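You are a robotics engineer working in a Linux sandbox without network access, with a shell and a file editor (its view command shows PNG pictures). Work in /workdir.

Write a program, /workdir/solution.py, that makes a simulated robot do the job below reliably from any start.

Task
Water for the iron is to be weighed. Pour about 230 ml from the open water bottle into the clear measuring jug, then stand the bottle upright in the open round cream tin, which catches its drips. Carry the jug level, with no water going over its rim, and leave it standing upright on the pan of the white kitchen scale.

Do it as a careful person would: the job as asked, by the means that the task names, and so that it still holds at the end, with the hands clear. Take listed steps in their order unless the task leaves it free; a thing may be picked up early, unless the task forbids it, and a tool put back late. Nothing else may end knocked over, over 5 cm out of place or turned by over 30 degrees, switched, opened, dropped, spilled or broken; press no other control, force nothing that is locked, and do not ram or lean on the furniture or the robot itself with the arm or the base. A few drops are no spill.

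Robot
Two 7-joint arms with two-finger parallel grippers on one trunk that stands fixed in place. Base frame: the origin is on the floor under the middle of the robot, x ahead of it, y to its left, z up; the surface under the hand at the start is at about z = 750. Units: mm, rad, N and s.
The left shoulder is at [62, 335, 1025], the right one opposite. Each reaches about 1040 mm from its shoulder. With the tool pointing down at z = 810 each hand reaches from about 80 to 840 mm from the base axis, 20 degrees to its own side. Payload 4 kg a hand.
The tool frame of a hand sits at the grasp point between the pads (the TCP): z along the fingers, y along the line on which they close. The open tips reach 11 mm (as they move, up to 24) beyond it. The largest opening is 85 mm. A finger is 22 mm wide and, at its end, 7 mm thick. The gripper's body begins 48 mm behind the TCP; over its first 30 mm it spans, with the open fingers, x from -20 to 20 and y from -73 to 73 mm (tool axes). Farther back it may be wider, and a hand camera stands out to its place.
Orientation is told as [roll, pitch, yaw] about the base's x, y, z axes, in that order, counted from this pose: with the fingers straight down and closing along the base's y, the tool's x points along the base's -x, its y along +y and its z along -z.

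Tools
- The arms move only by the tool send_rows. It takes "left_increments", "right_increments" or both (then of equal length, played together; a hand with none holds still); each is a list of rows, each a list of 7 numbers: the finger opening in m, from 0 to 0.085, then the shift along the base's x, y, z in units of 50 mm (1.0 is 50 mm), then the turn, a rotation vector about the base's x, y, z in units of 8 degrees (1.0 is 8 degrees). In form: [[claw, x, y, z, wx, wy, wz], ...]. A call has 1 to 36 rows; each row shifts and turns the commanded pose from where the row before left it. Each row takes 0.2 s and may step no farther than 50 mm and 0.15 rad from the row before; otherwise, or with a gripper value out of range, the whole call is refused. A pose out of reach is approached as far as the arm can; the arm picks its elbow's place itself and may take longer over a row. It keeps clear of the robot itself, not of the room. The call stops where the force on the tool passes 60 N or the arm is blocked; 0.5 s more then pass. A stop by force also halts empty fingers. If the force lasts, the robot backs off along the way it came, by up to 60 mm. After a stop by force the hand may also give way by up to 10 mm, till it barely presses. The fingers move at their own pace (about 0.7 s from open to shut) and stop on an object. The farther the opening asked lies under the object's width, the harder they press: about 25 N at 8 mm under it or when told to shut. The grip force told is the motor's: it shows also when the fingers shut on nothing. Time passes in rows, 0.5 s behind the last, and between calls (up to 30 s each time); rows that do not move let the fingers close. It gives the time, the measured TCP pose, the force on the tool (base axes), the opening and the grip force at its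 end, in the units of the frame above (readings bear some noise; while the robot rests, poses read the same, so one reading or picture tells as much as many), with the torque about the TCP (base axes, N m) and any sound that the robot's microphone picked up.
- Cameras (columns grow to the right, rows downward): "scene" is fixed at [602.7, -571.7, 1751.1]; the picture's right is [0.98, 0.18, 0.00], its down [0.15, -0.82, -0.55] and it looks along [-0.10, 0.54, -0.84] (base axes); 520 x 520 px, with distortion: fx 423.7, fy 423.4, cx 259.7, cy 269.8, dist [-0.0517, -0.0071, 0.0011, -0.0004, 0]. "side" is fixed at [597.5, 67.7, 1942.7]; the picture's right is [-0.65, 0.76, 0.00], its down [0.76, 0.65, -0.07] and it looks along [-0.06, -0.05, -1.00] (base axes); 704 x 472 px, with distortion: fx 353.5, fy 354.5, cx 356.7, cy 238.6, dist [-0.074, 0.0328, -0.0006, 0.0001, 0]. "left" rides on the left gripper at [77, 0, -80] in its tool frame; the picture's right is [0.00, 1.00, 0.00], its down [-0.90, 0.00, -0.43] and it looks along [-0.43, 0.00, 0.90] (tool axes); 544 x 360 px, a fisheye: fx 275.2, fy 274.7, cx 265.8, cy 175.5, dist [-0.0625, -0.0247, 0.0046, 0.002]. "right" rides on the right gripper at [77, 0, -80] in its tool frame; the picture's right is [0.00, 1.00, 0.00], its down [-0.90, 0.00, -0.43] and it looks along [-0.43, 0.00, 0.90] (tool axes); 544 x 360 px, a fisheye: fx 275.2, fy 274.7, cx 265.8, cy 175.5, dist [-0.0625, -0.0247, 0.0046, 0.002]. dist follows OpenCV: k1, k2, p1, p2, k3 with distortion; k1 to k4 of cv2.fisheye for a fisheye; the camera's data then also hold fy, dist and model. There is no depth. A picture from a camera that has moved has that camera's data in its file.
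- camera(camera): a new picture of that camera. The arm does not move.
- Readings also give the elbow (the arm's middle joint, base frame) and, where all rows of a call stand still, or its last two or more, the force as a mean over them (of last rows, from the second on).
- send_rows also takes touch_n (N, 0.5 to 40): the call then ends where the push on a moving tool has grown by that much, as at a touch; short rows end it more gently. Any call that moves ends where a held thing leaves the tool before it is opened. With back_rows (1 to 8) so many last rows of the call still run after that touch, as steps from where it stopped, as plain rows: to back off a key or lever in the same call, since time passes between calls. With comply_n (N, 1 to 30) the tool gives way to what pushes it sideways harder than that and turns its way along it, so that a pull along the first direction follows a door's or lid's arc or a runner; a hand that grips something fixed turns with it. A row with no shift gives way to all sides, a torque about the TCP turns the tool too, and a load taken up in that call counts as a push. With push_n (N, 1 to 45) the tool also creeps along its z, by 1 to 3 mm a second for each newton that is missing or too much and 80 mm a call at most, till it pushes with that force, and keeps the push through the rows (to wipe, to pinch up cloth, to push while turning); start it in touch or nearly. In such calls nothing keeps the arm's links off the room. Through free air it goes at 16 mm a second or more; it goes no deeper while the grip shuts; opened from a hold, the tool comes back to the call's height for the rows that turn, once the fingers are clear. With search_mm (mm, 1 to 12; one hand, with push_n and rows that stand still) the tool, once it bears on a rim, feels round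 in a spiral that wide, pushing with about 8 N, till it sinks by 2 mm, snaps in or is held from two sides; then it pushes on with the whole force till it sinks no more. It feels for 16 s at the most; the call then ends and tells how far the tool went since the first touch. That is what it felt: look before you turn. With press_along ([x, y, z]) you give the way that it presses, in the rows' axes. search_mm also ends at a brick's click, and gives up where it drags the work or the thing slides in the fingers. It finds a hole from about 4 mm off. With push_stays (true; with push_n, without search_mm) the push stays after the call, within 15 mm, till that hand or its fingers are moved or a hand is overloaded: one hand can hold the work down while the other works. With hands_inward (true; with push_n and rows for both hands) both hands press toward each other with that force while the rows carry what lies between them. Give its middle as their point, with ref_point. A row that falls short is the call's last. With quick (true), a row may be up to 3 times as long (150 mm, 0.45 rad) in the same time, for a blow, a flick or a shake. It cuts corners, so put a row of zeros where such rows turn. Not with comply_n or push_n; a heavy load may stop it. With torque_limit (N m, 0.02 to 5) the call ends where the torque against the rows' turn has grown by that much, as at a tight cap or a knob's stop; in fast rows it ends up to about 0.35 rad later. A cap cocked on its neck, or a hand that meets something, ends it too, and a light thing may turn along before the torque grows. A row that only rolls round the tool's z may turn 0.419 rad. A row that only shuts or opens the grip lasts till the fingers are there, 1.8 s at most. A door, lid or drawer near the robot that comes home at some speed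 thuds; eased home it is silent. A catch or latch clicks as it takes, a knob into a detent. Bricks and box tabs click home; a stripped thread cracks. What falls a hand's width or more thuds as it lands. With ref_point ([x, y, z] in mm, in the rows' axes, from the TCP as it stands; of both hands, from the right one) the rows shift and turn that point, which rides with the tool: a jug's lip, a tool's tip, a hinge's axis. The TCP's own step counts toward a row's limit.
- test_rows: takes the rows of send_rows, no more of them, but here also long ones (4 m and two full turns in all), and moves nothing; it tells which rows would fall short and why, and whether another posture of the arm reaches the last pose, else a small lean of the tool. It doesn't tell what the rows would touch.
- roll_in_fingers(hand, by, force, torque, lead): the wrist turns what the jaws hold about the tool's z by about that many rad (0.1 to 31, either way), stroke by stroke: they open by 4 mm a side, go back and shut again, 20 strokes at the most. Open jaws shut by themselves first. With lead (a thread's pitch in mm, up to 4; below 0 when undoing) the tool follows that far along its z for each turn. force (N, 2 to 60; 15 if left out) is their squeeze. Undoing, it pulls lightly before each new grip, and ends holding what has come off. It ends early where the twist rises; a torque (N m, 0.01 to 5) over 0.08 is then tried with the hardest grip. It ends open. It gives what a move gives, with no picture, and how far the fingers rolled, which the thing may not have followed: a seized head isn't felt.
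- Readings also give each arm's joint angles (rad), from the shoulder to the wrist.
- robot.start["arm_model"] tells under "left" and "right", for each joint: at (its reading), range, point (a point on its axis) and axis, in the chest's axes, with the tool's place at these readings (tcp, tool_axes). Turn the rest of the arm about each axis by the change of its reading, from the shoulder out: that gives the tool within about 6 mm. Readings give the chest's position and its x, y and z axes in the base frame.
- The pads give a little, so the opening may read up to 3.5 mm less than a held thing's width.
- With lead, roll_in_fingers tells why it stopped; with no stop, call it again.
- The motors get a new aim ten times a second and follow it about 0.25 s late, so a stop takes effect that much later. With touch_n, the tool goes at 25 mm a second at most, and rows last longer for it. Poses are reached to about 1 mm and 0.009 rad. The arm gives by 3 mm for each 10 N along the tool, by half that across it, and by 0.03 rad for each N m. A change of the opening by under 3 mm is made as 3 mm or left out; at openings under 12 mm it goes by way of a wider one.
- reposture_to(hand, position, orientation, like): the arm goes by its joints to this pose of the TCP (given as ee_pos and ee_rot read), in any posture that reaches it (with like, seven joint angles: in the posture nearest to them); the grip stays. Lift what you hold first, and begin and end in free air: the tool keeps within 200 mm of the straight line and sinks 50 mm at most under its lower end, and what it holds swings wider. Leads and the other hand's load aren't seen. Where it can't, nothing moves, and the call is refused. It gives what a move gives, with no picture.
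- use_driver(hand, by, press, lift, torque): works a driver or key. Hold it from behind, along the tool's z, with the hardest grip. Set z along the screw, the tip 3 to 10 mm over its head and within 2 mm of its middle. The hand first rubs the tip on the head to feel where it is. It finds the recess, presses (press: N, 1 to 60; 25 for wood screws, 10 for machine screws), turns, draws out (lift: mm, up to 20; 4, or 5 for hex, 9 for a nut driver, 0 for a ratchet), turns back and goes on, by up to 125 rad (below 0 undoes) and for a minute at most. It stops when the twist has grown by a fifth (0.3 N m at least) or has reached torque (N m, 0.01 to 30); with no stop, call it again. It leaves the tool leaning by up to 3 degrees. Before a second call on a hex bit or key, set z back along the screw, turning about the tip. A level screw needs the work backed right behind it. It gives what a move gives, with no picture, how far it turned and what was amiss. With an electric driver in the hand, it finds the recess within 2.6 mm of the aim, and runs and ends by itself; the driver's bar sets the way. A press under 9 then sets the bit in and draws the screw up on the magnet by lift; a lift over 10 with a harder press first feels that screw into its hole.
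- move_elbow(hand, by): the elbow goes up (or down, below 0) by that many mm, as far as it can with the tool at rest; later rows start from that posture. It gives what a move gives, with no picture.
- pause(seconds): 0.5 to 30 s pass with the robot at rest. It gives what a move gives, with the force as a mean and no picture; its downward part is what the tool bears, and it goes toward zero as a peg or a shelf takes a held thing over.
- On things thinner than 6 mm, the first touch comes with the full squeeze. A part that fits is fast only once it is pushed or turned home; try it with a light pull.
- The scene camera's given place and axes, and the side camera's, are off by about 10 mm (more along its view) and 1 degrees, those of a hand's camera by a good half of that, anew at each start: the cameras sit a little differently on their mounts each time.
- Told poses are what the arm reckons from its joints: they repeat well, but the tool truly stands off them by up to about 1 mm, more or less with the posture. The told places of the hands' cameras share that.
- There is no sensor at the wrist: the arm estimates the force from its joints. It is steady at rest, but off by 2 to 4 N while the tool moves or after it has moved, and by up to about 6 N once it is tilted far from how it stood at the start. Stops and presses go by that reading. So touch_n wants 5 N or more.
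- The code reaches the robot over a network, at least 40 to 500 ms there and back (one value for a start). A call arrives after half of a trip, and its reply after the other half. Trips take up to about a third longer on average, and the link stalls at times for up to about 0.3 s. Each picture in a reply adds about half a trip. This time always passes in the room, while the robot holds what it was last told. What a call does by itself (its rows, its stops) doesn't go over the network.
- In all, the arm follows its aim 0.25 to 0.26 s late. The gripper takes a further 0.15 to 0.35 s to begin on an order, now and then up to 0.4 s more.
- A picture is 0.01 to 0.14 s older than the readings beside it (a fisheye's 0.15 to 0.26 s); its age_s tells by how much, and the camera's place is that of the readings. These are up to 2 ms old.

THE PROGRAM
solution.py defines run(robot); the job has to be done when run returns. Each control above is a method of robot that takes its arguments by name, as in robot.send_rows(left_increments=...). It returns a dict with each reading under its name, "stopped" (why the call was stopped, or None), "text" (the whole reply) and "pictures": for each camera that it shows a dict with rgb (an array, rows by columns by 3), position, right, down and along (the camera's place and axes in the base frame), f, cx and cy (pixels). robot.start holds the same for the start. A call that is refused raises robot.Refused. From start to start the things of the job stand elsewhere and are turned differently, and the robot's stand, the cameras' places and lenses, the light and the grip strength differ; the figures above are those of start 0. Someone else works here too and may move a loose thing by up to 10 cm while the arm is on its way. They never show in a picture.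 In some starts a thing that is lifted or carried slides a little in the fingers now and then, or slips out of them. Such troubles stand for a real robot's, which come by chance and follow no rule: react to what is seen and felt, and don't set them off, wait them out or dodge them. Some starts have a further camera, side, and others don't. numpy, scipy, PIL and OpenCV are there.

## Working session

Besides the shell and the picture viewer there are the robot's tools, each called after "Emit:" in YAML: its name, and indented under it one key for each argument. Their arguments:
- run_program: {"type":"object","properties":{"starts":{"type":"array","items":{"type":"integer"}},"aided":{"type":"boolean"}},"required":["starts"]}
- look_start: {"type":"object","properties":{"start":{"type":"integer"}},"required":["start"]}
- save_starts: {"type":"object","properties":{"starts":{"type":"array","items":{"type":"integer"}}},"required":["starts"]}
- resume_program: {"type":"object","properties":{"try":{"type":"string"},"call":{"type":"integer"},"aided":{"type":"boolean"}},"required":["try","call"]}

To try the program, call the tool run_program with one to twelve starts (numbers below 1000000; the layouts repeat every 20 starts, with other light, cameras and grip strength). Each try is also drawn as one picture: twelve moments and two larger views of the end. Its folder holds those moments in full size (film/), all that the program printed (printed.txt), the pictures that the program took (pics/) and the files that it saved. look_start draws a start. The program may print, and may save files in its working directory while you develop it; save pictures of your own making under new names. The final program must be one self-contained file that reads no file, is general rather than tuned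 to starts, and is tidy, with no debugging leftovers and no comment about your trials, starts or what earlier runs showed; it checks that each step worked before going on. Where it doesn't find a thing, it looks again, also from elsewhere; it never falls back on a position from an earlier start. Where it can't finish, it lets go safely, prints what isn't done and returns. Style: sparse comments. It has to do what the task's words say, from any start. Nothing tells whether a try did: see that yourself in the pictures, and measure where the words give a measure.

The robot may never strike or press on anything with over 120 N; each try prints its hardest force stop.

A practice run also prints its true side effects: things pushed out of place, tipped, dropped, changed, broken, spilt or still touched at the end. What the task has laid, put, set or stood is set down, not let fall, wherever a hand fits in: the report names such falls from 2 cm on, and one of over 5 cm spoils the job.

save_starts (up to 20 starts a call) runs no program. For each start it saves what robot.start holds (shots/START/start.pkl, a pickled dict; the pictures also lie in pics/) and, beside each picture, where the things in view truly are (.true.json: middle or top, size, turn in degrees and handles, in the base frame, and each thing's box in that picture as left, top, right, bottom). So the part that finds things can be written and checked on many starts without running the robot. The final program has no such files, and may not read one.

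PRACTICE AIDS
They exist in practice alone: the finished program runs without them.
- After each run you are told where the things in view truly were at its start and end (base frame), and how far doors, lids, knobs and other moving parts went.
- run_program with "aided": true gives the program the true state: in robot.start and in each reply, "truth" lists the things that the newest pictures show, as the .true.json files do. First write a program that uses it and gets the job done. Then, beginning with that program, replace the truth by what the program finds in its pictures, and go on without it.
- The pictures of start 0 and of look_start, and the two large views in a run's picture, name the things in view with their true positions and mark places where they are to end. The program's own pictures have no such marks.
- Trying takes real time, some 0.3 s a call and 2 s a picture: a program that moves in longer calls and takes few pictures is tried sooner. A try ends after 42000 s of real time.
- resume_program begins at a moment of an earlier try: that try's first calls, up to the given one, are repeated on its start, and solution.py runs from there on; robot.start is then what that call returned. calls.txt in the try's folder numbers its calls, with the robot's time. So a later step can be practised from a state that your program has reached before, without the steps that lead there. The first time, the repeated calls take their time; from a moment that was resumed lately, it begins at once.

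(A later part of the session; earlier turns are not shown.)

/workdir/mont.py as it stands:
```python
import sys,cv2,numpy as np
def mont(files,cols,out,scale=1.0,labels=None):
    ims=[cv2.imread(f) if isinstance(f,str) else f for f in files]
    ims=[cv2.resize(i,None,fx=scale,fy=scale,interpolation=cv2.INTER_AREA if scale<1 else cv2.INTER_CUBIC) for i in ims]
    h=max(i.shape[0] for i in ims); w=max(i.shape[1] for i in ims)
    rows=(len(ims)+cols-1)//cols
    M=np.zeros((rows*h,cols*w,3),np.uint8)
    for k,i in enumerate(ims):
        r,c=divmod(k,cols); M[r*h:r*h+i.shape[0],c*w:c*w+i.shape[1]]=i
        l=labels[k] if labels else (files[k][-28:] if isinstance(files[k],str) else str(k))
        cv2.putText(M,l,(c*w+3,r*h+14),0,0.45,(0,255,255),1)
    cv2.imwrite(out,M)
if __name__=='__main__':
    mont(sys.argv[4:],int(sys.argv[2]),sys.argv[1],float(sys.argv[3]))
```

View /workdir/v/a.png

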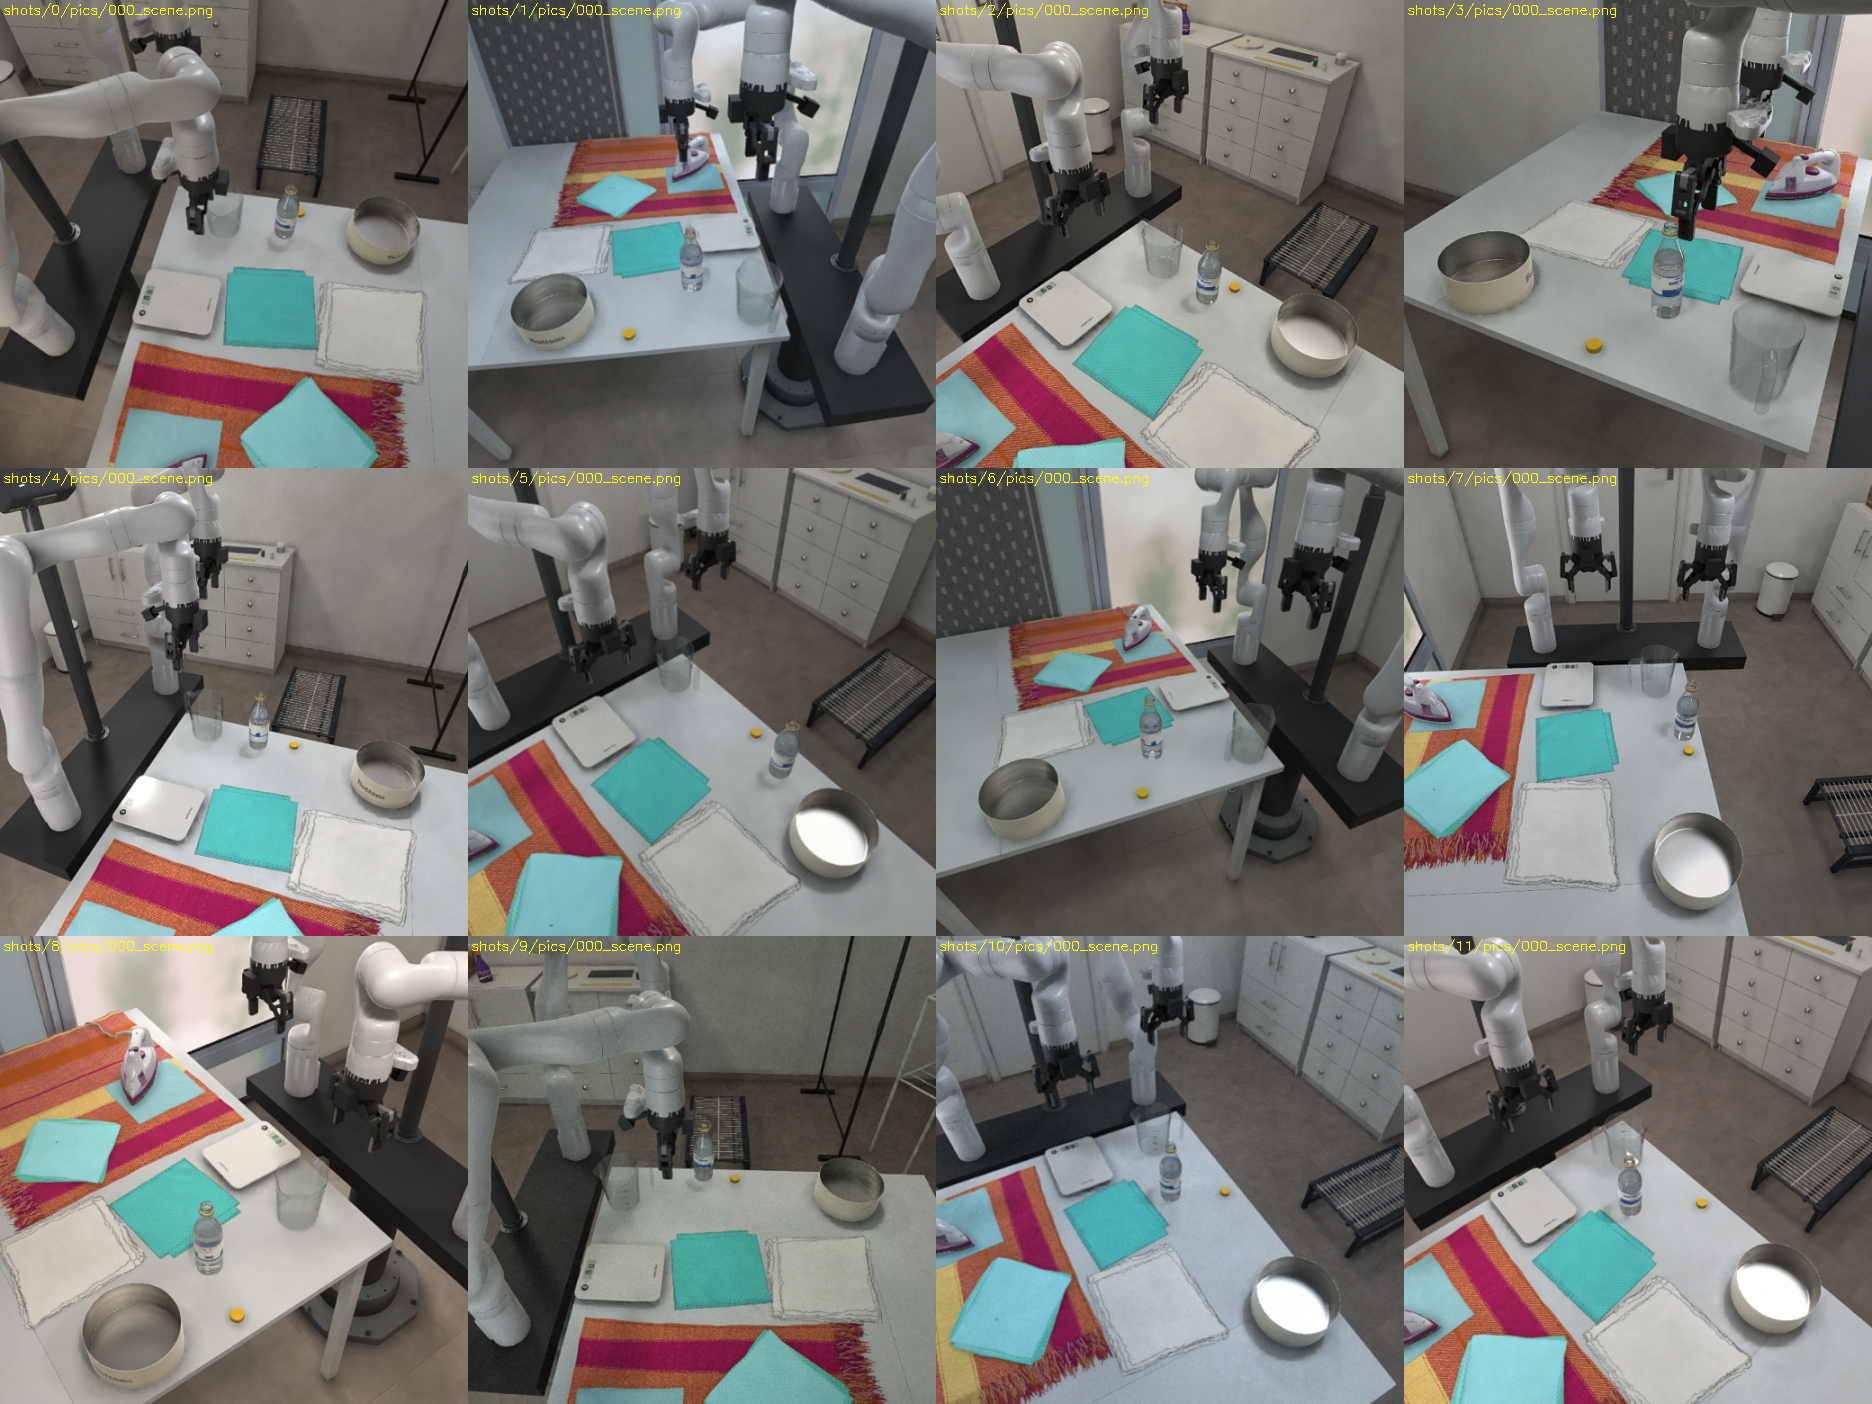

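View /workdir/v/b.png

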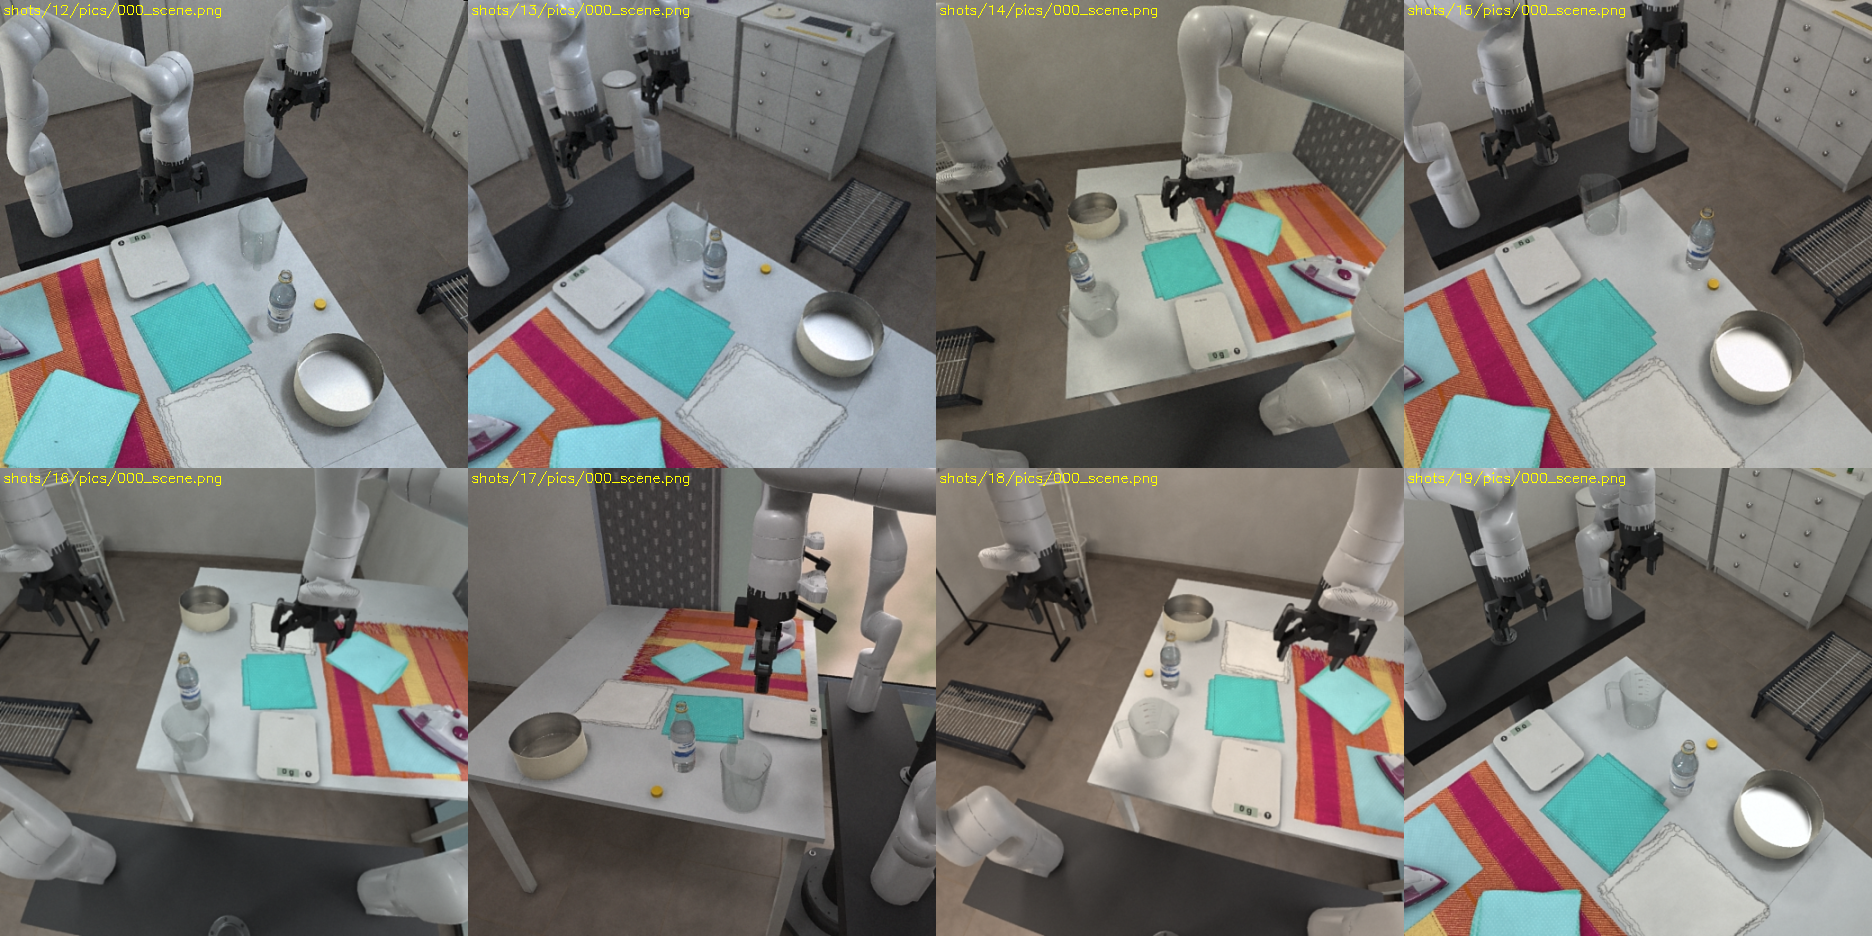

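```bash
cd /workdir; python3 mont.py v/a.png 3 1.1 shots/{0..11}/pics/000_left.png;  python3 mont.py v/b.png 3 0.9 shots/{0..8}/pics/000_side.png
```

```text
(no output)
```

View /workdir/v/a.png

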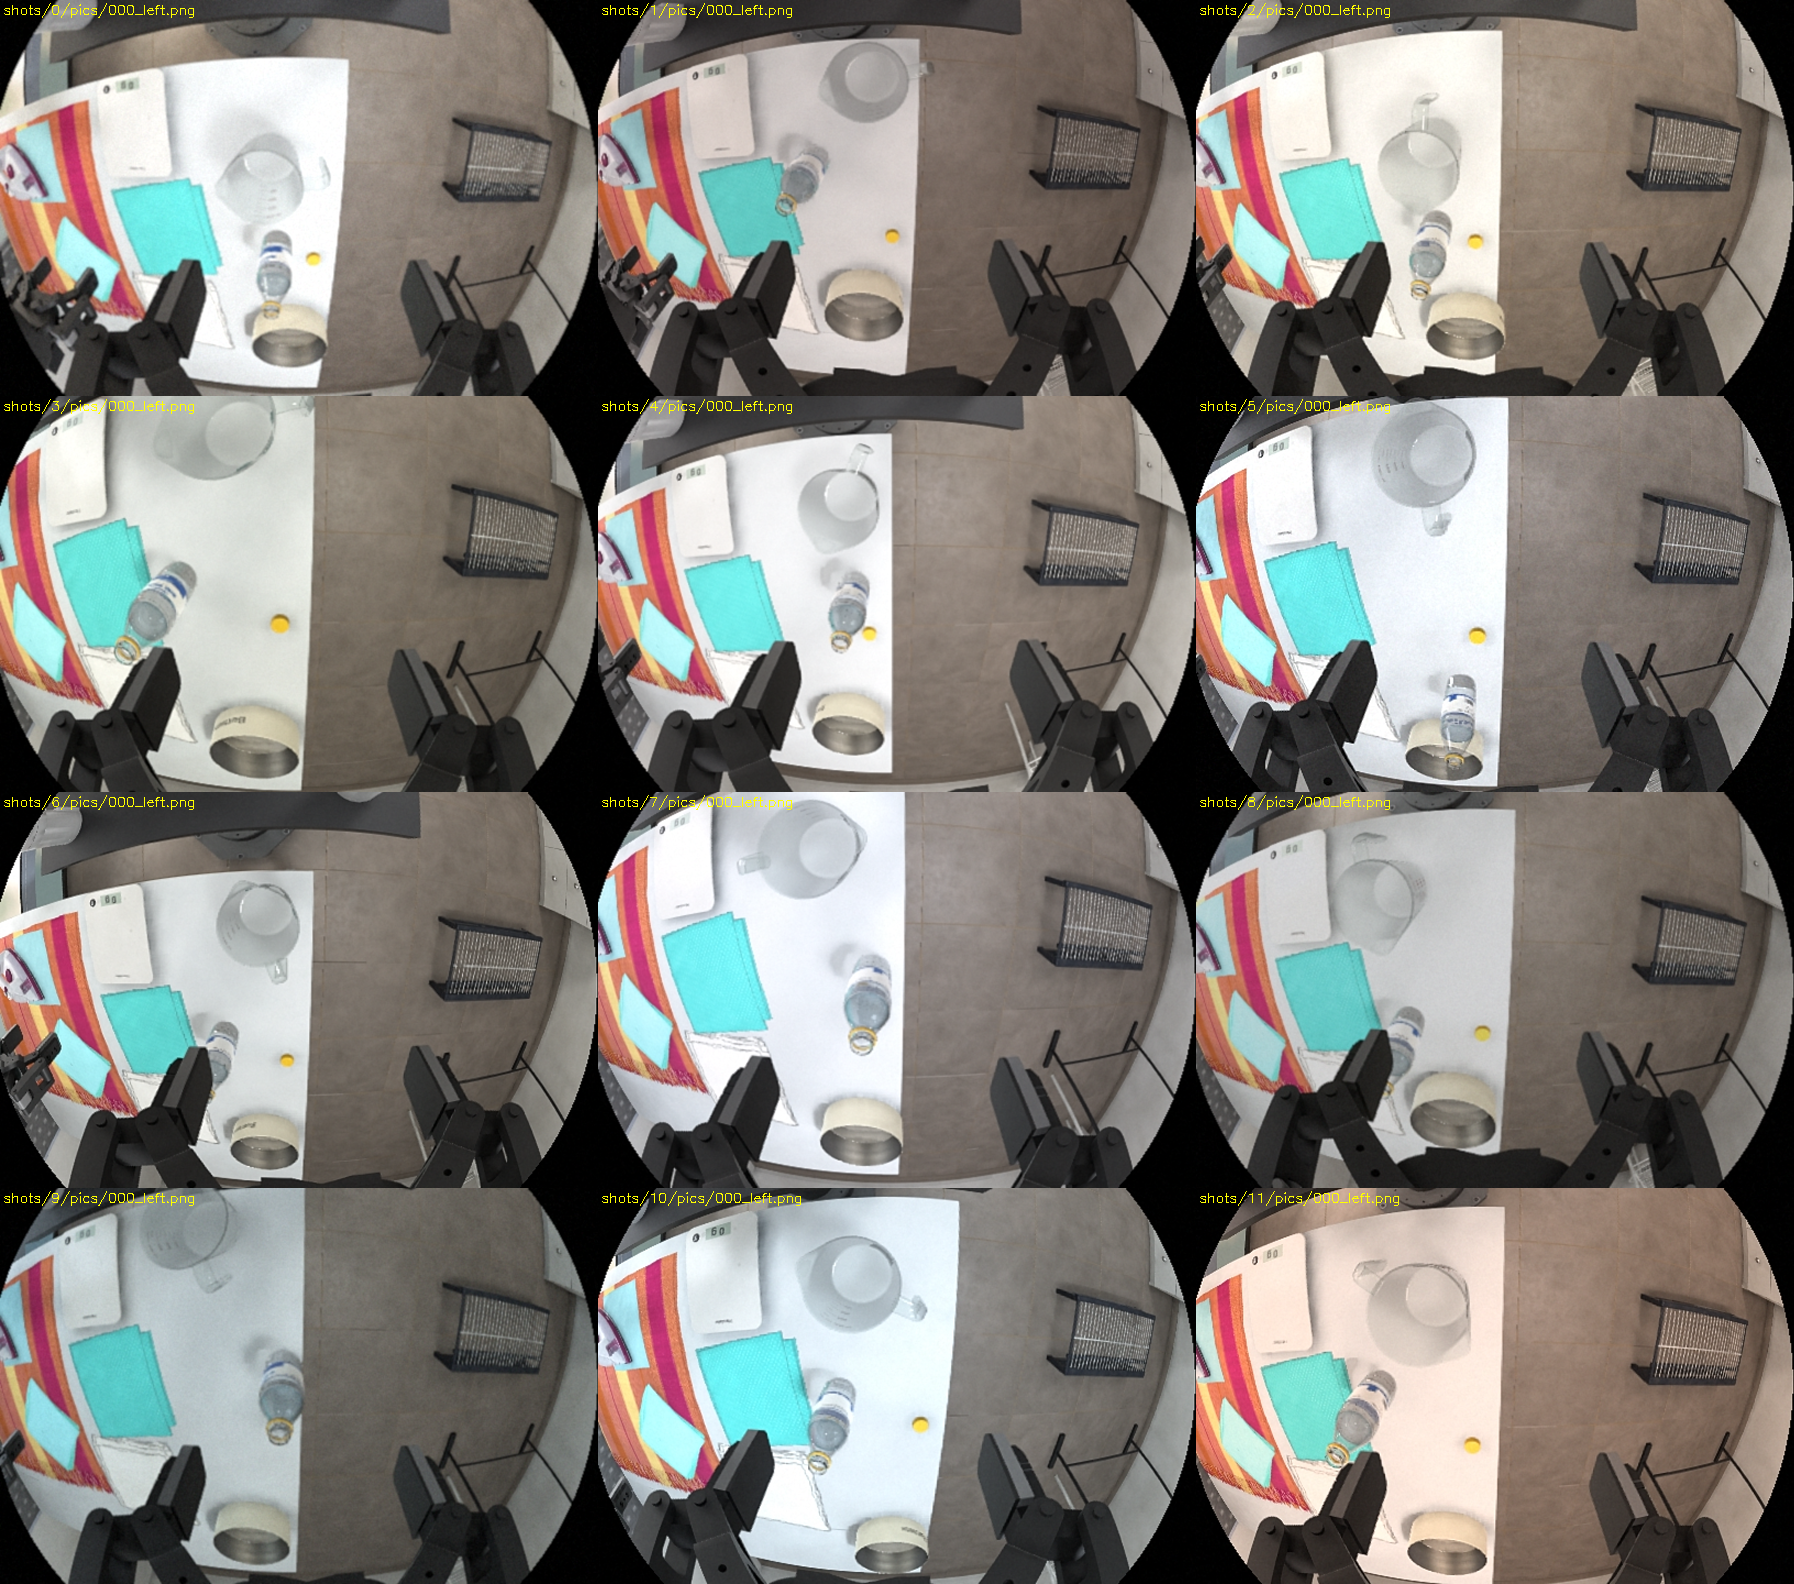

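View /workdir/v/b.png

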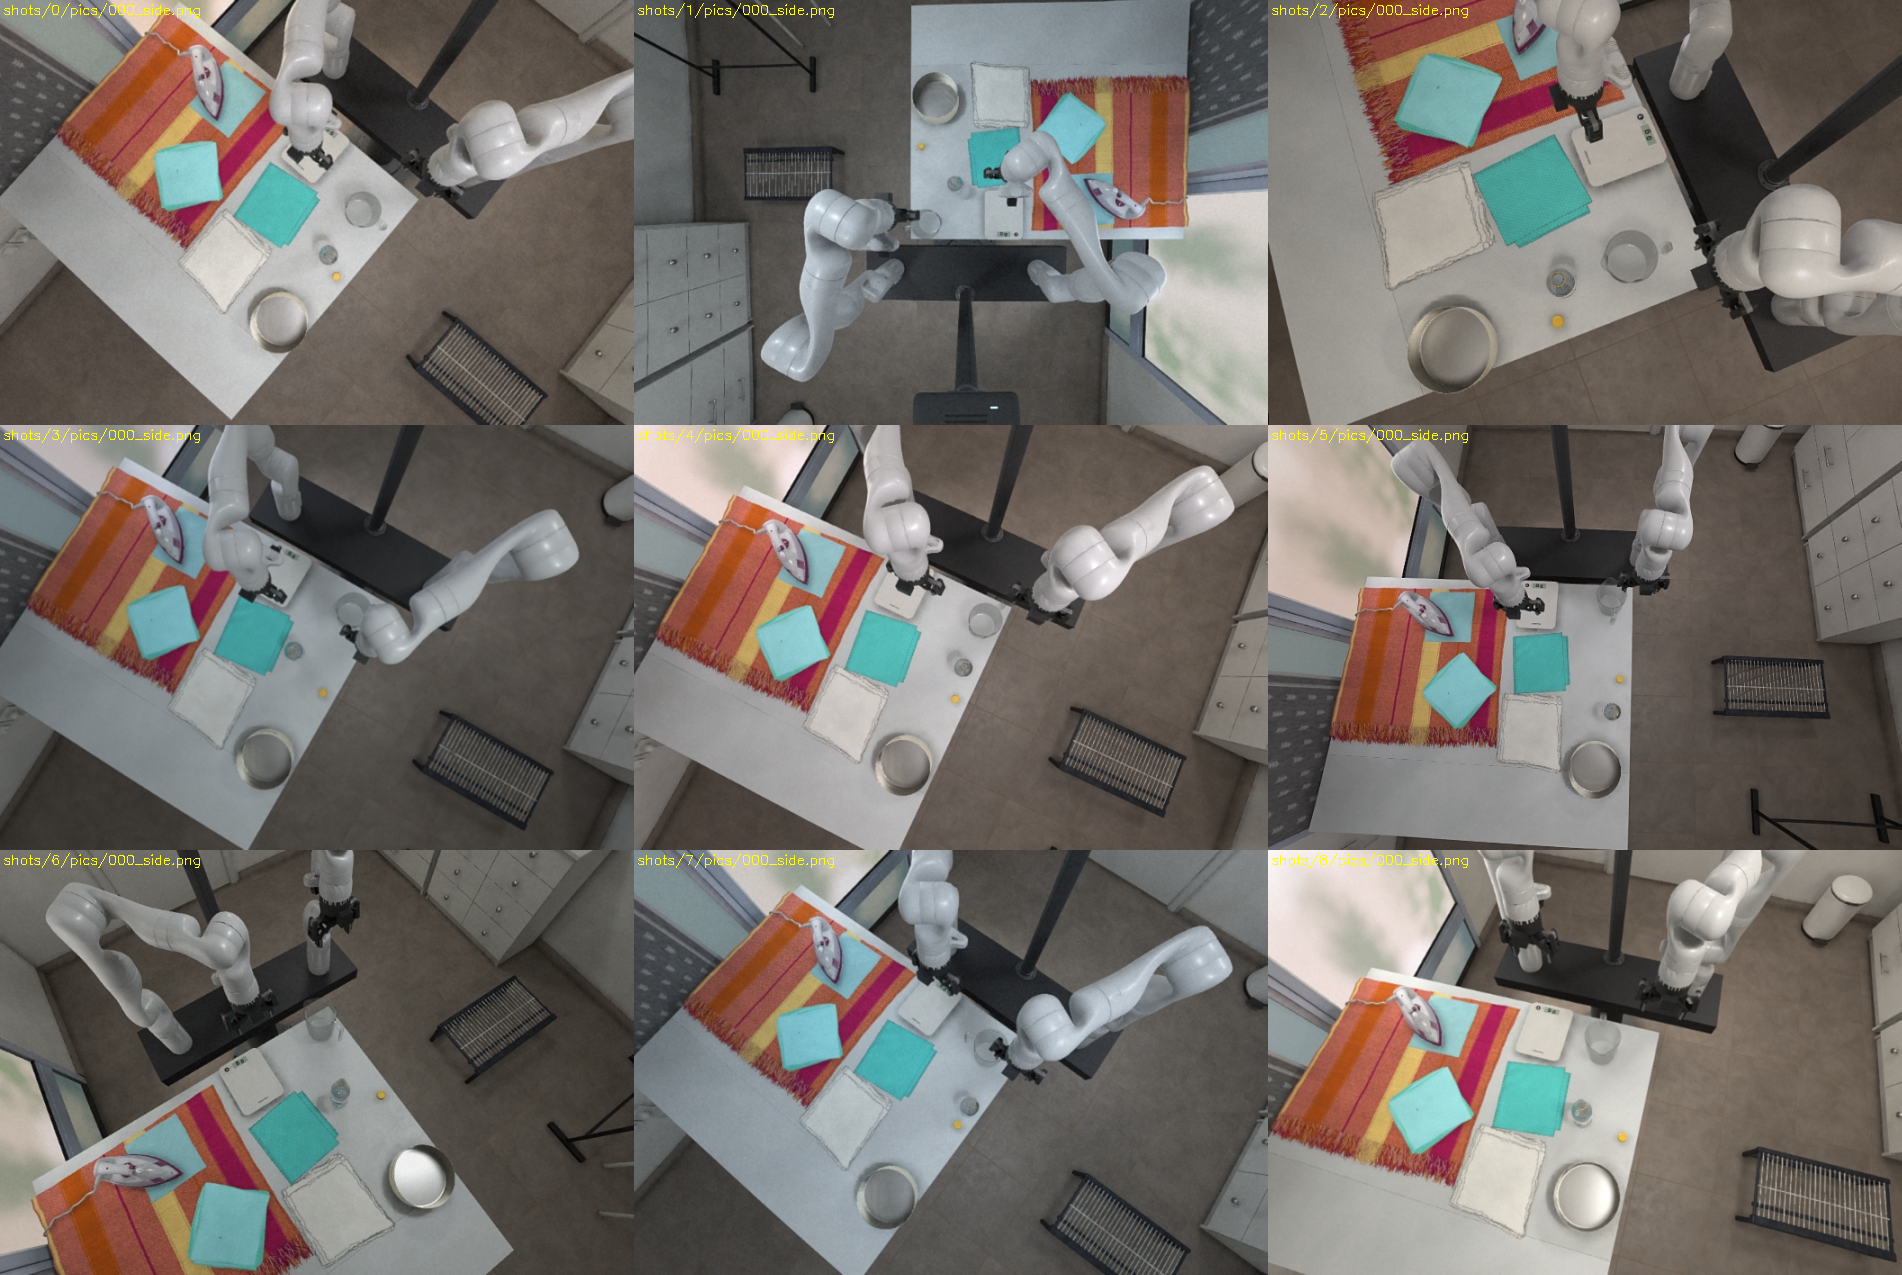

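```bash
cd /workdir; python3 - <<'E'
import cv2
from mont import mont
def c(f,x,y,w,h,s): 
    return cv2.resize(cv2.imread(f)[y:y+h,x:x+w],None,fx=s,fy=s,interpolation=cv2.INTER_CUBIC)
mont([c('shots/3/pics/000_scene.png',240,40,200,320,2.5),c('shots/17/pics/000_scene.png',200,60,220,320,2.5),c('shots/3/pics/000_scene.png',340,320,120,160,4.5)],3,'v/a.png')
E
```

```text
(no output)
```

View /workdir/v/a.png

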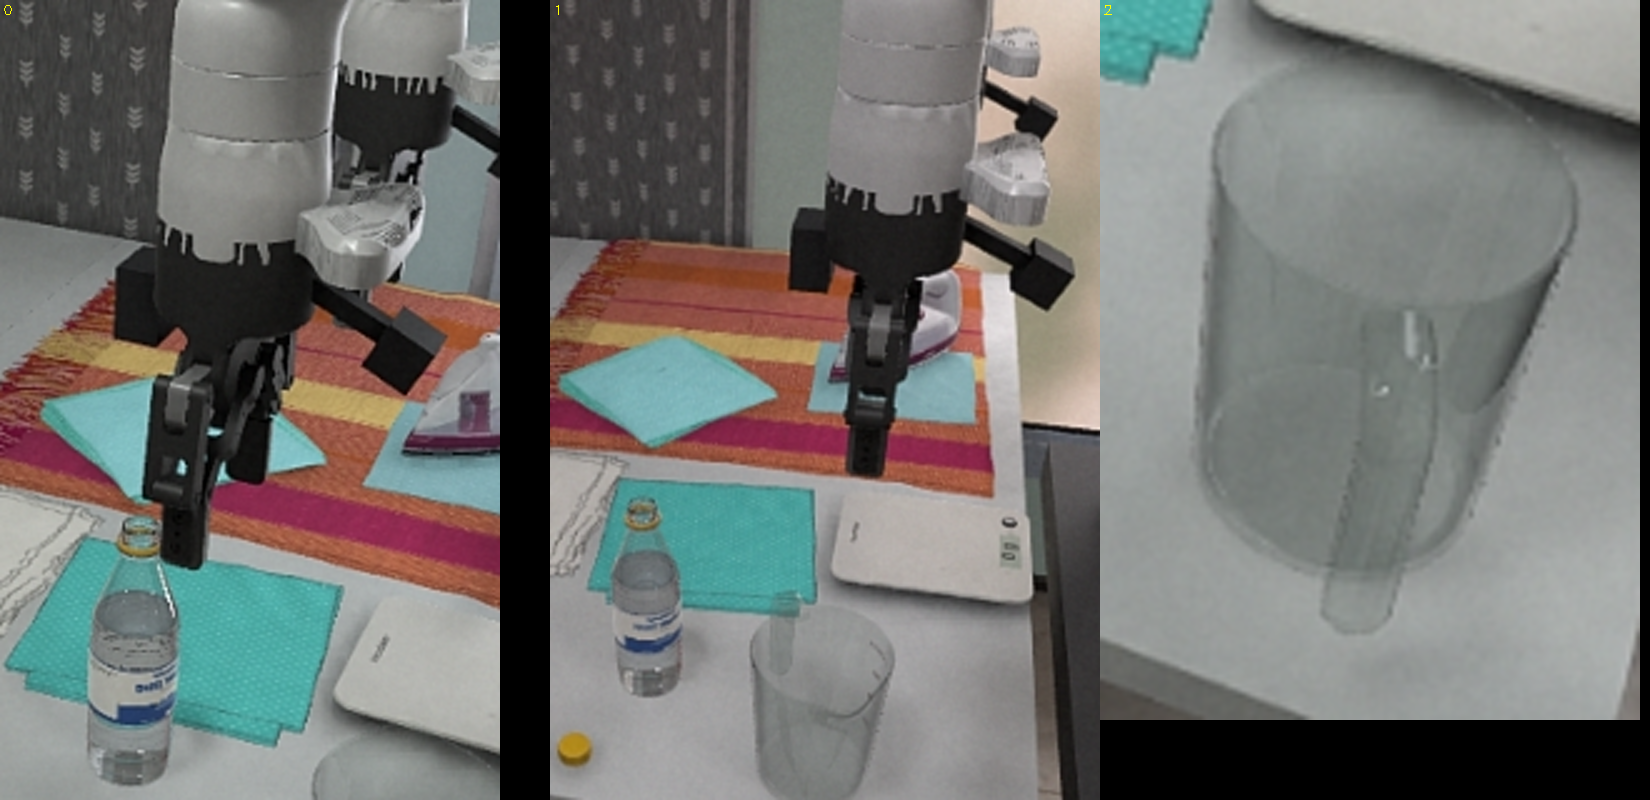

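```bash
mkdir -p /workdir/dev; cd /workdir/dev; cat > kin.py <<'E'
import numpy as np
from scipy.spatial.transform import Rotation as Rot
R0=np.diag([-1.,1,-1])
UP=np.array([0,0,1.])
def rot(v): 
    v=np.asarray(v,float); t=np.linalg.norm(v)
    if t<1e-12: return np.eye(3)
    k=v/t; K=np.array([[0,-k[2],k[1]],[k[2],0,-k[0]],[-k[1],k[0],0]])
    return np.eye(3)+np.sin(t)*K+(1-np.cos(t))*K@K
def rotvec(R): return Rot.from_matrix(R).as_rotvec()
def from_rpy(r): return Rot.from_euler('xyz',r).as_matrix()@R0
def to_rpy(R): return Rot.from_matrix(R@R0).as_euler('xyz')
def frame(z,x):
    z=np.asarray(z,float); z=z/np.linalg.norm(z); x=np.asarray(x,float); x=x-z*(x@z); x/=np.linalg.norm(x)
    return np.stack([x,np.cross(z,x),z],1)
class Arm:
    def __init__(s,start,hand):
        m=start['arm_model'][hand]; c=np.array(start['chest position']); A=np.array(start['chest axes']).T
        s.at=np.array(m['at']); s.rng=np.array(m['range']); s.pt=np.array(m['point'])@A.T+c
        s.ax=np.array(m['axis'])@A.T; s.ax/=np.linalg.norm(s.ax,axis=1)[:,None]
        s.tcp=A@np.array(m['tcp'])+c; s.R=A@np.array(m['tool_axes']).T
    def fk(s,q):
        R=np.eye(3); t=np.zeros(3); P=[];Ax=[]
        for i in range(7):
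            P.append(R@s.pt[i]+t); Ax.append(R@s.ax[i])
            r=rot(s.ax[i]*(q[i]-s.at[i])); t=t+R@(s.pt[i]-r@s.pt[i]); R=R@r
        return R@s.tcp+t,R@s.R,np.array(P),np.array(Ax)
    def ik(s,p,R,q,iters=60,margin=0.05,null=0.0):
        q=np.array(q,float); mid=s.rng.mean(1); half=(s.rng[:,1]-s.rng[:,0])/2
        for _ in range(iters):
            t,Rt,P,Ax=s.fk(q)
            e=np.r_[(p-t)/300,rotvec(R@Rt.T)]
            if np.linalg.norm(e)<1e-4 and not null: break
            J=np.vstack([np.cross(Ax,t-P).T/300,Ax.T])
            free=np.ones(7,bool)
            for _ in range(3):
                Jf=J*free
                Ji=Jf.T@np.linalg.inv(Jf@Jf.T+1e-3*np.eye(6))
                d=Ji@e
                if null: d=d+(np.eye(7)-Ji@Jf)@(-null*((q-mid)/half)**5*free)
                n=np.abs(d).max(); d*=min(1,0.3/max(n,1e-9))
                bad=((q+d<s.rng[:,0]+margin)|(q+d>s.rng[:,1]-margin))&free
                if not bad.any(): break
                free&=~bad
            q=np.clip(q+d,s.rng[:,0]+margin,s.rng[:,1]-margin)
        t,Rt,_,_=s.fk(q)
        return q,np.linalg.norm(p-t)+300*np.linalg.norm(rotvec(R@Rt.T))
E
python3 - <<'E'
import pickle,numpy as np
from kin import *
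np.set_printoptions(precision=2,suppress=True,linewidth=160)
s=pickle.load(open('../shots/0/start.pkl','rb'))
L=Arm(s,'left')
p,R,P,A=L.fk(np.zeros(7)); print(p,R,P,A,sep='\n')
for i in range(20):
    s2=pickle.load(open(f'../shots/{i}/start.pkl','rb'))
    print(i,s2['left_joint angles'],L.fk(s2['left_joint angles'])[0]-s2['left_ee_pos'],s2['right_joint angles'])
E
```

```text
[  60.17  328.62 2069.36]
[[-1. -0.  0.]
 [ 0. -1. -0.]
 [ 0. -0.  1.]]
[[  60.07  329.99  896.4 ]
 [  60.06  335.35 1024.8 ]
 [  60.08  341.71 1235.19]
 [  60.12  335.39 1445.56]
 [  60.13  328.97 1654.01]
 [  60.14  328.82 1759.86]
 [  60.12  328.65 1927.36]]
[[ 0.  0. -1.]
 [ 0.  1.  0.]
 [ 0. -0.  1.]
 [ 0.  1.  0.]
 [ 0.  0.  1.]
 [ 0.  1. -0.]
 [ 0. -0.  1.]]
0 [0.464, 0.052, -0.082, 1.295, 0.003, 1.796, 2.595] [-0.86  0.05  0.13] [0.211, 0.361, -0.476, 1.264, 0.162, 1.555, 2.477]
1 [0.585, -0.01, 0.106, 1.269, 0.002, 1.881, 2.665] [ 0.02 -0.25 -0.06] [0.101, 0.34, -0.578, 1.309, 0.183, 1.545, 2.485]
2 [0.52, 0.01, 0.007, 1.388, 0.0, 1.744, 2.628] [-0.67  0.44  0.16] [-0.403, 0.33, -1.087, 1.449, 0.291, 1.536, 2.47]
3 [0.094, 0.244, -0.429, 1.408, 0.101, 1.51, 2.625] [0.11 0.07 0.24] [0.003, 0.309, -0.637, 1.36, 0.182, 1.531, 2.517]
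4 [1.525, -0.105, 0.942, 1.311, 0.089, 1.894, 2.583] [-0.13  0.2   0.04] [0.681, 0.208, 0.0, 1.187, 0.002, 1.747, 2.461]
5 [0.04, 0.021, -0.161, 1.529, 0.003, 1.59, 2.943] [ 0.07 -0.34  0.21] [0.279, 0.37, -0.41, 1.236, 0.147, 1.562, 2.477]
6 [1.264, -0.134, 0.698, 1.389, 0.091, 1.855, 2.597] [ 0.03 -0.26 -0.47] [0.632, 0.204, -0.068, 1.325, 0.014, 1.613, 2.443]
7 [0.162, 0.216, -0.311, 1.281, 0.065, 1.655, 2.683] [-0.09  0.38 -0.04] [0.443, 0.126, -0.199, 1.401, 0.024, 1.62, 2.501]
8 [-0.145, 0.182, -0.607, 1.332, 0.105, 1.658, 2.698] [ 0.41  0.44 -0.49] [0.569, 0.063, 0.009, 1.358, 0.0, 1.719, 2.581]
9 [-0.447, 0.15, -0.855, 1.391, 0.112, 1.648, 2.749] [0.59 0.4  0.3 ] [0.239, 0.363, -0.445, 1.255, 0.154, 1.557, 2.478]
10 [-1.712, -0.356, -1.295, 1.47, -0.349, 1.759, -2.775] [ 0.38  0.14 -0.27] [0.595, 0.49, -0.133, 0.909, 0.066, 1.745, 2.442]
11 [0.005, 0.115, -0.333, 1.457, 0.038, 1.574, 2.806] [ 0.79 -0.43  0.02] [0.077, 0.311, -0.572, 1.236, 0.168, 1.639, 2.527]
12 [-0.852, 0.269, -1.445, 1.332, 0.272, 1.768, 2.608] [ 0.17  0.16 -0.45] [0.412, 0.405, -0.286, 1.173, 0.113, 1.58, 2.468]
13 [0.379, 0.035, -0.162, 1.403, 0.007, 1.703, 2.601] [0.44 0.14 0.31] [0.632, 0.152, -0.012, 1.36, 0.002, 1.63, 2.498]
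14 [-0.016, 0.234, -0.553, 1.274, 0.122, 1.667, 2.63] [-0.41 -0.2  -0.38] [0.007, 0.243, -0.534, 1.347, 0.124, 1.585, 2.615]
15 [0.572, 0.042, 0.047, 1.285, -0.002, 1.817, 2.615] [-0.03  0.57 -0.67] [-0.215, 0.215, -0.735, 1.342, 0.145, 1.637, 2.642]
16 [2.115, -0.604, 1.335, 1.424, 0.607, 1.822, 2.489] [-0.01 -0.35 -0.04] [0.278, 0.365, -0.398, 1.246, 0.14, 1.557, 2.489]
17 [0.202, 0.04, -0.016, 1.398, 0.0, 1.702, 2.923] [-0.16  0.03 -0.17] [0.688, 0.202, 0.01, 1.243, -0.003, 1.696, 2.463]
18 [-1.009, 0.449, -1.518, 1.428, 0.447, 1.677, 2.681] [-0.41  0.07 -0.37] [0.106, 0.325, -0.557, 1.241, 0.169, 1.621, 2.51]
19 [-0.19, 0.269, -0.805, 1.278, 0.194, 1.674, 2.566] [-0.07  0.48 -0.44] [0.639, 0.173, -0.023, 1.379, 0.003, 1.59, 2.478]
```

```bash
cd /workdir/dev; cat > lay.py <<'E'
import pickle,json,glob,numpy as np
def load(i):
    s=pickle.load(open(f'/workdir/shots/{i}/start.pkl','rb')); T={}
    for f in glob.glob(f'/workdir/shots/{i}/pics/*.true.json'):
        for t in json.load(open(f))['things']: T[t['name']]=t
    return s,T
E
cat > feas.py <<'E'
from kin import *; from lay import *
np.set_printoptions(precision=2,suppress=True,linewidth=160)
s,_=load(0); L=Arm(s,'left')
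def side(az,pitch):
    z=np.array([np.cos(az)*np.cos(pitch),np.sin(az)*np.cos(pitch),-np.sin(pitch)]); return frame(z,UP)
rng=np.random.default_rng(0)
def best(p,R):
    out=[]
    for k in range(6):
        w=p-310*R[:,2]; az=np.arctan2(w[1]-330,w[0]-60)
        q0=np.array([-az,0.8,0,1.8,0,-0.5,0])+rng.normal(size=7)*[.5,.2,.5,.2,1.2,.8,1.2]
        q,e=L.ik(p,R,np.clip(q0,L.rng[:,0]+.1,L.rng[:,1]-.1),iters=40)
        if e<2: out.append(q)
    if not out: return None
    return max(out,key=lambda q:np.minimum(q-L.rng[:,0],L.rng[:,1]-q).min())
pitch=np.radians(22)
for i in range(20):
    s,T=load(i); b=np.array(T['water bottle']['centre']); j=np.array(T['measuring jug']['centre']); t=np.array(T['button tin']['top'])
    row=''
    for name in 'bpt':
        row+=' '+name+':'
        for az in range(-120,31,15):
            a=np.radians(az); R=side(a,pitch); d=np.array([np.cos(a),np.sin(a),0])
            if name=='b': p=np.r_[b[:2],865]
            elif name=='t': p=np.r_[t[:2],870]
            else:
                m=np.cross(d,UP); R=rot(d*np.radians(90))@R; p=np.r_[j[:2],935]-m*125
            q=best(p,R)
            row+='.' if q is None else str(min(9,int(np.minimum(q-L.rng[:,0],L.rng[:,1]-q).min()*10)))
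    print(i,row,b[:2],j[:2],t[:2])
E
time python3 feas.py
```

```text
0  b:27856422357 p:67530....14 t:....3899996 [627. 121.] [437. 125.] [920. 148.]
1  b:8742....246 p:431.......2 t:...68998999 [439.  43.] [273. 175.] [818. 129.]
2  b:56964212357 p:8531....025 t:....8999998 [577.  72.] [391.  78.] [873. 121.]
3  b:67753223479 p:531......13 t:....3899982 [539. -14.] [310. 108.] [926.  88.]
4  b:77642...024 p:531......13 t:....4999984 [502. 124.] [306. 129.] [912.  82.]
5  b:..499865679 p:4420......1 t:.....589971 [751. 213.] [312. 199.] [970. 159.]
6  b:47875322468 p:6420......2 t:.....58996. [597.  62.] [339. 167.] [969. 133.]
7  b:468631..135 p:642.....035 t:.....68996. [549. 146.] [341.  67.] [961. 106.]
8  b:15796534579 p:7530....135 t:....7999998 [644.  55.] [374.  54.] [878. 134.]
9  b:465531...02 p:420......24 t:.....48996. [516. 217.] [283. 102.] [971. 132.]
10  b:476642...24 p:5532....... t:......47872 [551. 196.] [340. 255.] [1013.  297.]
11  b:69853212358 p:5531.....13 t:.....58996. [547.  38.] [384. 135.] [974. 132.]
12  b:15886422357 p:7642......2 t:...49999999 [627. 125.] [399. 171.] [838. 169.]
13  b:48974312358 p:78531...025 t:.....799983 [586.  62.] [450.  98.] [940. 118.]
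14  b:568531..135 p:4631.....24 t:...49999999 [541. 142.] [392. 110.] [846. 105.]
15  b:35775211135 p:641.....244 t:....7999996 [583. 162.] [330.  13.] [891.  85.]
16  b:088631...14 p:6531.....02 t:.....379983 [538. 184.] [367. 156.] [981. 209.]
17  b:47964211347 p:7742.....02 t:.....699971 [577.  89.] [411. 156.] [957. 131.]
18  b:.5767432346 p:7642......2 t:.....589983 [649. 169.] [401. 170.] [970. 177.]
19  b:..669877899 p:737420..125 t:.....58997. [752.  42.] [502. 111.] [972. 149.]
real	0m26.232s
user	0m26.115s
sys	0m0.112s
```

```bash
cd /workdir/dev; cat > exp_base.py <<'E'
import pickle,time
np.set_printoptions(precision=2,suppress=True,linewidth=180)
LOG=[]
class Rig:
    def __init__(s,robot):
        s.robot=robot; s.r=robot.start; s.claw={'left':.085,'right':.085}
        if 'arm_model' in robot.start: s.arm={h:Arm(robot.start,h) for h in s.claw}
    def pose(s,h): return np.array(s.r[h+'_ee_pos'],float),from_rpy(s.r[h+'_ee_rot'])
    def follow(s,h,poses,tag='',**kw):
        p,R=s.pose(h); rows=[]
        for p2,R2 in poses:
            rows.append([s.claw[h],*((p2-p)/50),*(np.degrees(rotvec(R2@R.T))/8)]); p,R=p2,R2
        for k in range(0,len(rows),36):
            s.r=s.robot.send_rows(**{h+'_increments':[[float(x) for x in r] for r in rows[k:k+36]]},**kw)
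            if s.r['stopped']: print('STOP',s.r['stopped']); break
        pe,Re=s.pose(h)
        print(tag,h,'t',s.r['t'],'err',pe-p,np.degrees(rotvec(Re@R.T)),'F',s.r[h+'_force'],s.r[h+'_torque'],'w',s.r[h+'_grip_width'],s.r[h+'_grip_force'],'q',s.r[h+'_joint angles'],list(s.r.get('pictures',{})))
    def move(s,h,p2,R2=None,v=35,w=0.1,tag='',**kw):
        p,R=s.pose(h); R2=R if R2 is None else R2; p2=np.array(p2,float); rv=rotvec(R2@R.T)
        n=max(1,int(np.ceil(max(np.linalg.norm(p2-p)/v,np.linalg.norm(rv)/w))))
        s.follow(h,[(p+(p2-p)*u,rot(rv*u)@R) for u in np.arange(1,n+1)/n],tag,**kw)
    def grip(s,h,w):
        s.claw[h]=w; s.follow(h,[s.pose(h)]*5,'grip')
    def shot(s,c,tag):
        r=s.robot.camera(camera=c); s.r={**s.r,**r}
        LOG.append(dict(tag=tag,cam=c,pic=r['pictures'][c],r={k:v for k,v in s.r.items() if k!='pictures'})); return r['pictures'][c]
    def save(s): pickle.dump(LOG,open('log.pkl','wb'))
    def repost(s,h,p,R,like):
        q,e=s.arm[h].ik(np.array(p,float),R,like,null=0.05)
        print('ik',q,e)
        s.r=s.robot.reposture_to(hand=h,position=[float(x) for x in p],orientation=[float(x) for x in to_rpy(R)],like=[float(x) for x in q])
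        print('repost',s.r['stopped'],s.r['t'],s.pose(h)[0],s.r[h+'_joint angles'])
def side(az,pitch,up=1):
    z=np.array([np.cos(az)*np.cos(pitch),np.sin(az)*np.cos(pitch),-np.sin(pitch)]); return frame(z,up*UP)
def thing(r,n):
    T=r['truth']; T=T['things'] if isinstance(T,dict) else T
    return [t for t in T if t['name']==n][0]
E
cat > e1.py <<'E'
def run(robot):
    g=Rig(robot); rad=np.radians
    print([t for t in robot.start['truth'] if 'square' not in str(t.get('name'))] if isinstance(robot.start['truth'],list) else robot.start['truth'])
    b=np.array(thing(robot.start,'water bottle')['centre']); j=np.array(thing(robot.start,'measuring jug')['centre']); t=np.array(thing(robot.start,'button tin')['top'])
    try:
        print(robot.camera(camera='left')['text'][:1500])
        Rr=side(rad(80),rad(45),-1); dr=np.array([np.cos(rad(80)),np.sin(rad(80)),0])
        g.move('right',np.r_[b[:2],1000]-dr*200,Rr,tag='r1'); print(g.r['text'][:1500])
        g.move('right',np.r_[b[:2],920]-dr*130,Rr); g.shot('right','bottle_r1')
        g.move('right',np.r_[b[:2],860]-dr*130,side(rad(80),rad(27),-1)); g.shot('right','bottle_r2')
        g.move('right',np.r_[j[:2],860]-dr*130,Rr); g.shot('right','jug_r1')
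        g.move('right',np.r_[j[:2],820]-dr*120,side(rad(80),rad(35),-1)); g.shot('right','jug_r2')
        g.move('right',np.r_[j[:2],850]-dr*120,Rr); g.shot('right','jug_r3')
        az=rad(-85); R=side(az,rad(22)); d=np.array([np.cos(az),np.sin(az),0]); P=np.r_[b[:2],865]
        g.move('left',[500,380,1200])
        g.repost('left',P-R[:,2]*150+[0,0,120],R,[-0.4,0.8,0,1.8,-1.5,1.5,1.0])
        g.move('left',P-R[:,2]*150); g.shot('left','pre1')
        g.move('left',P-R[:,2]*70); g.shot('left','pre2')
        g.move('left',P,v=15); g.shot('left','at')
        g.grip('left',0.056); g.shot('left','held')
        g.move('left',P+[0,0,60],v=10); g.shot('left','lifted')
        print(robot.pause(seconds=1)['text'][:900])
        g.shot('scene','lifted')
    finally: g.save()
E
cat kin.py exp_base.py e1.py > ../solution.py
```

```text
(no output)
```

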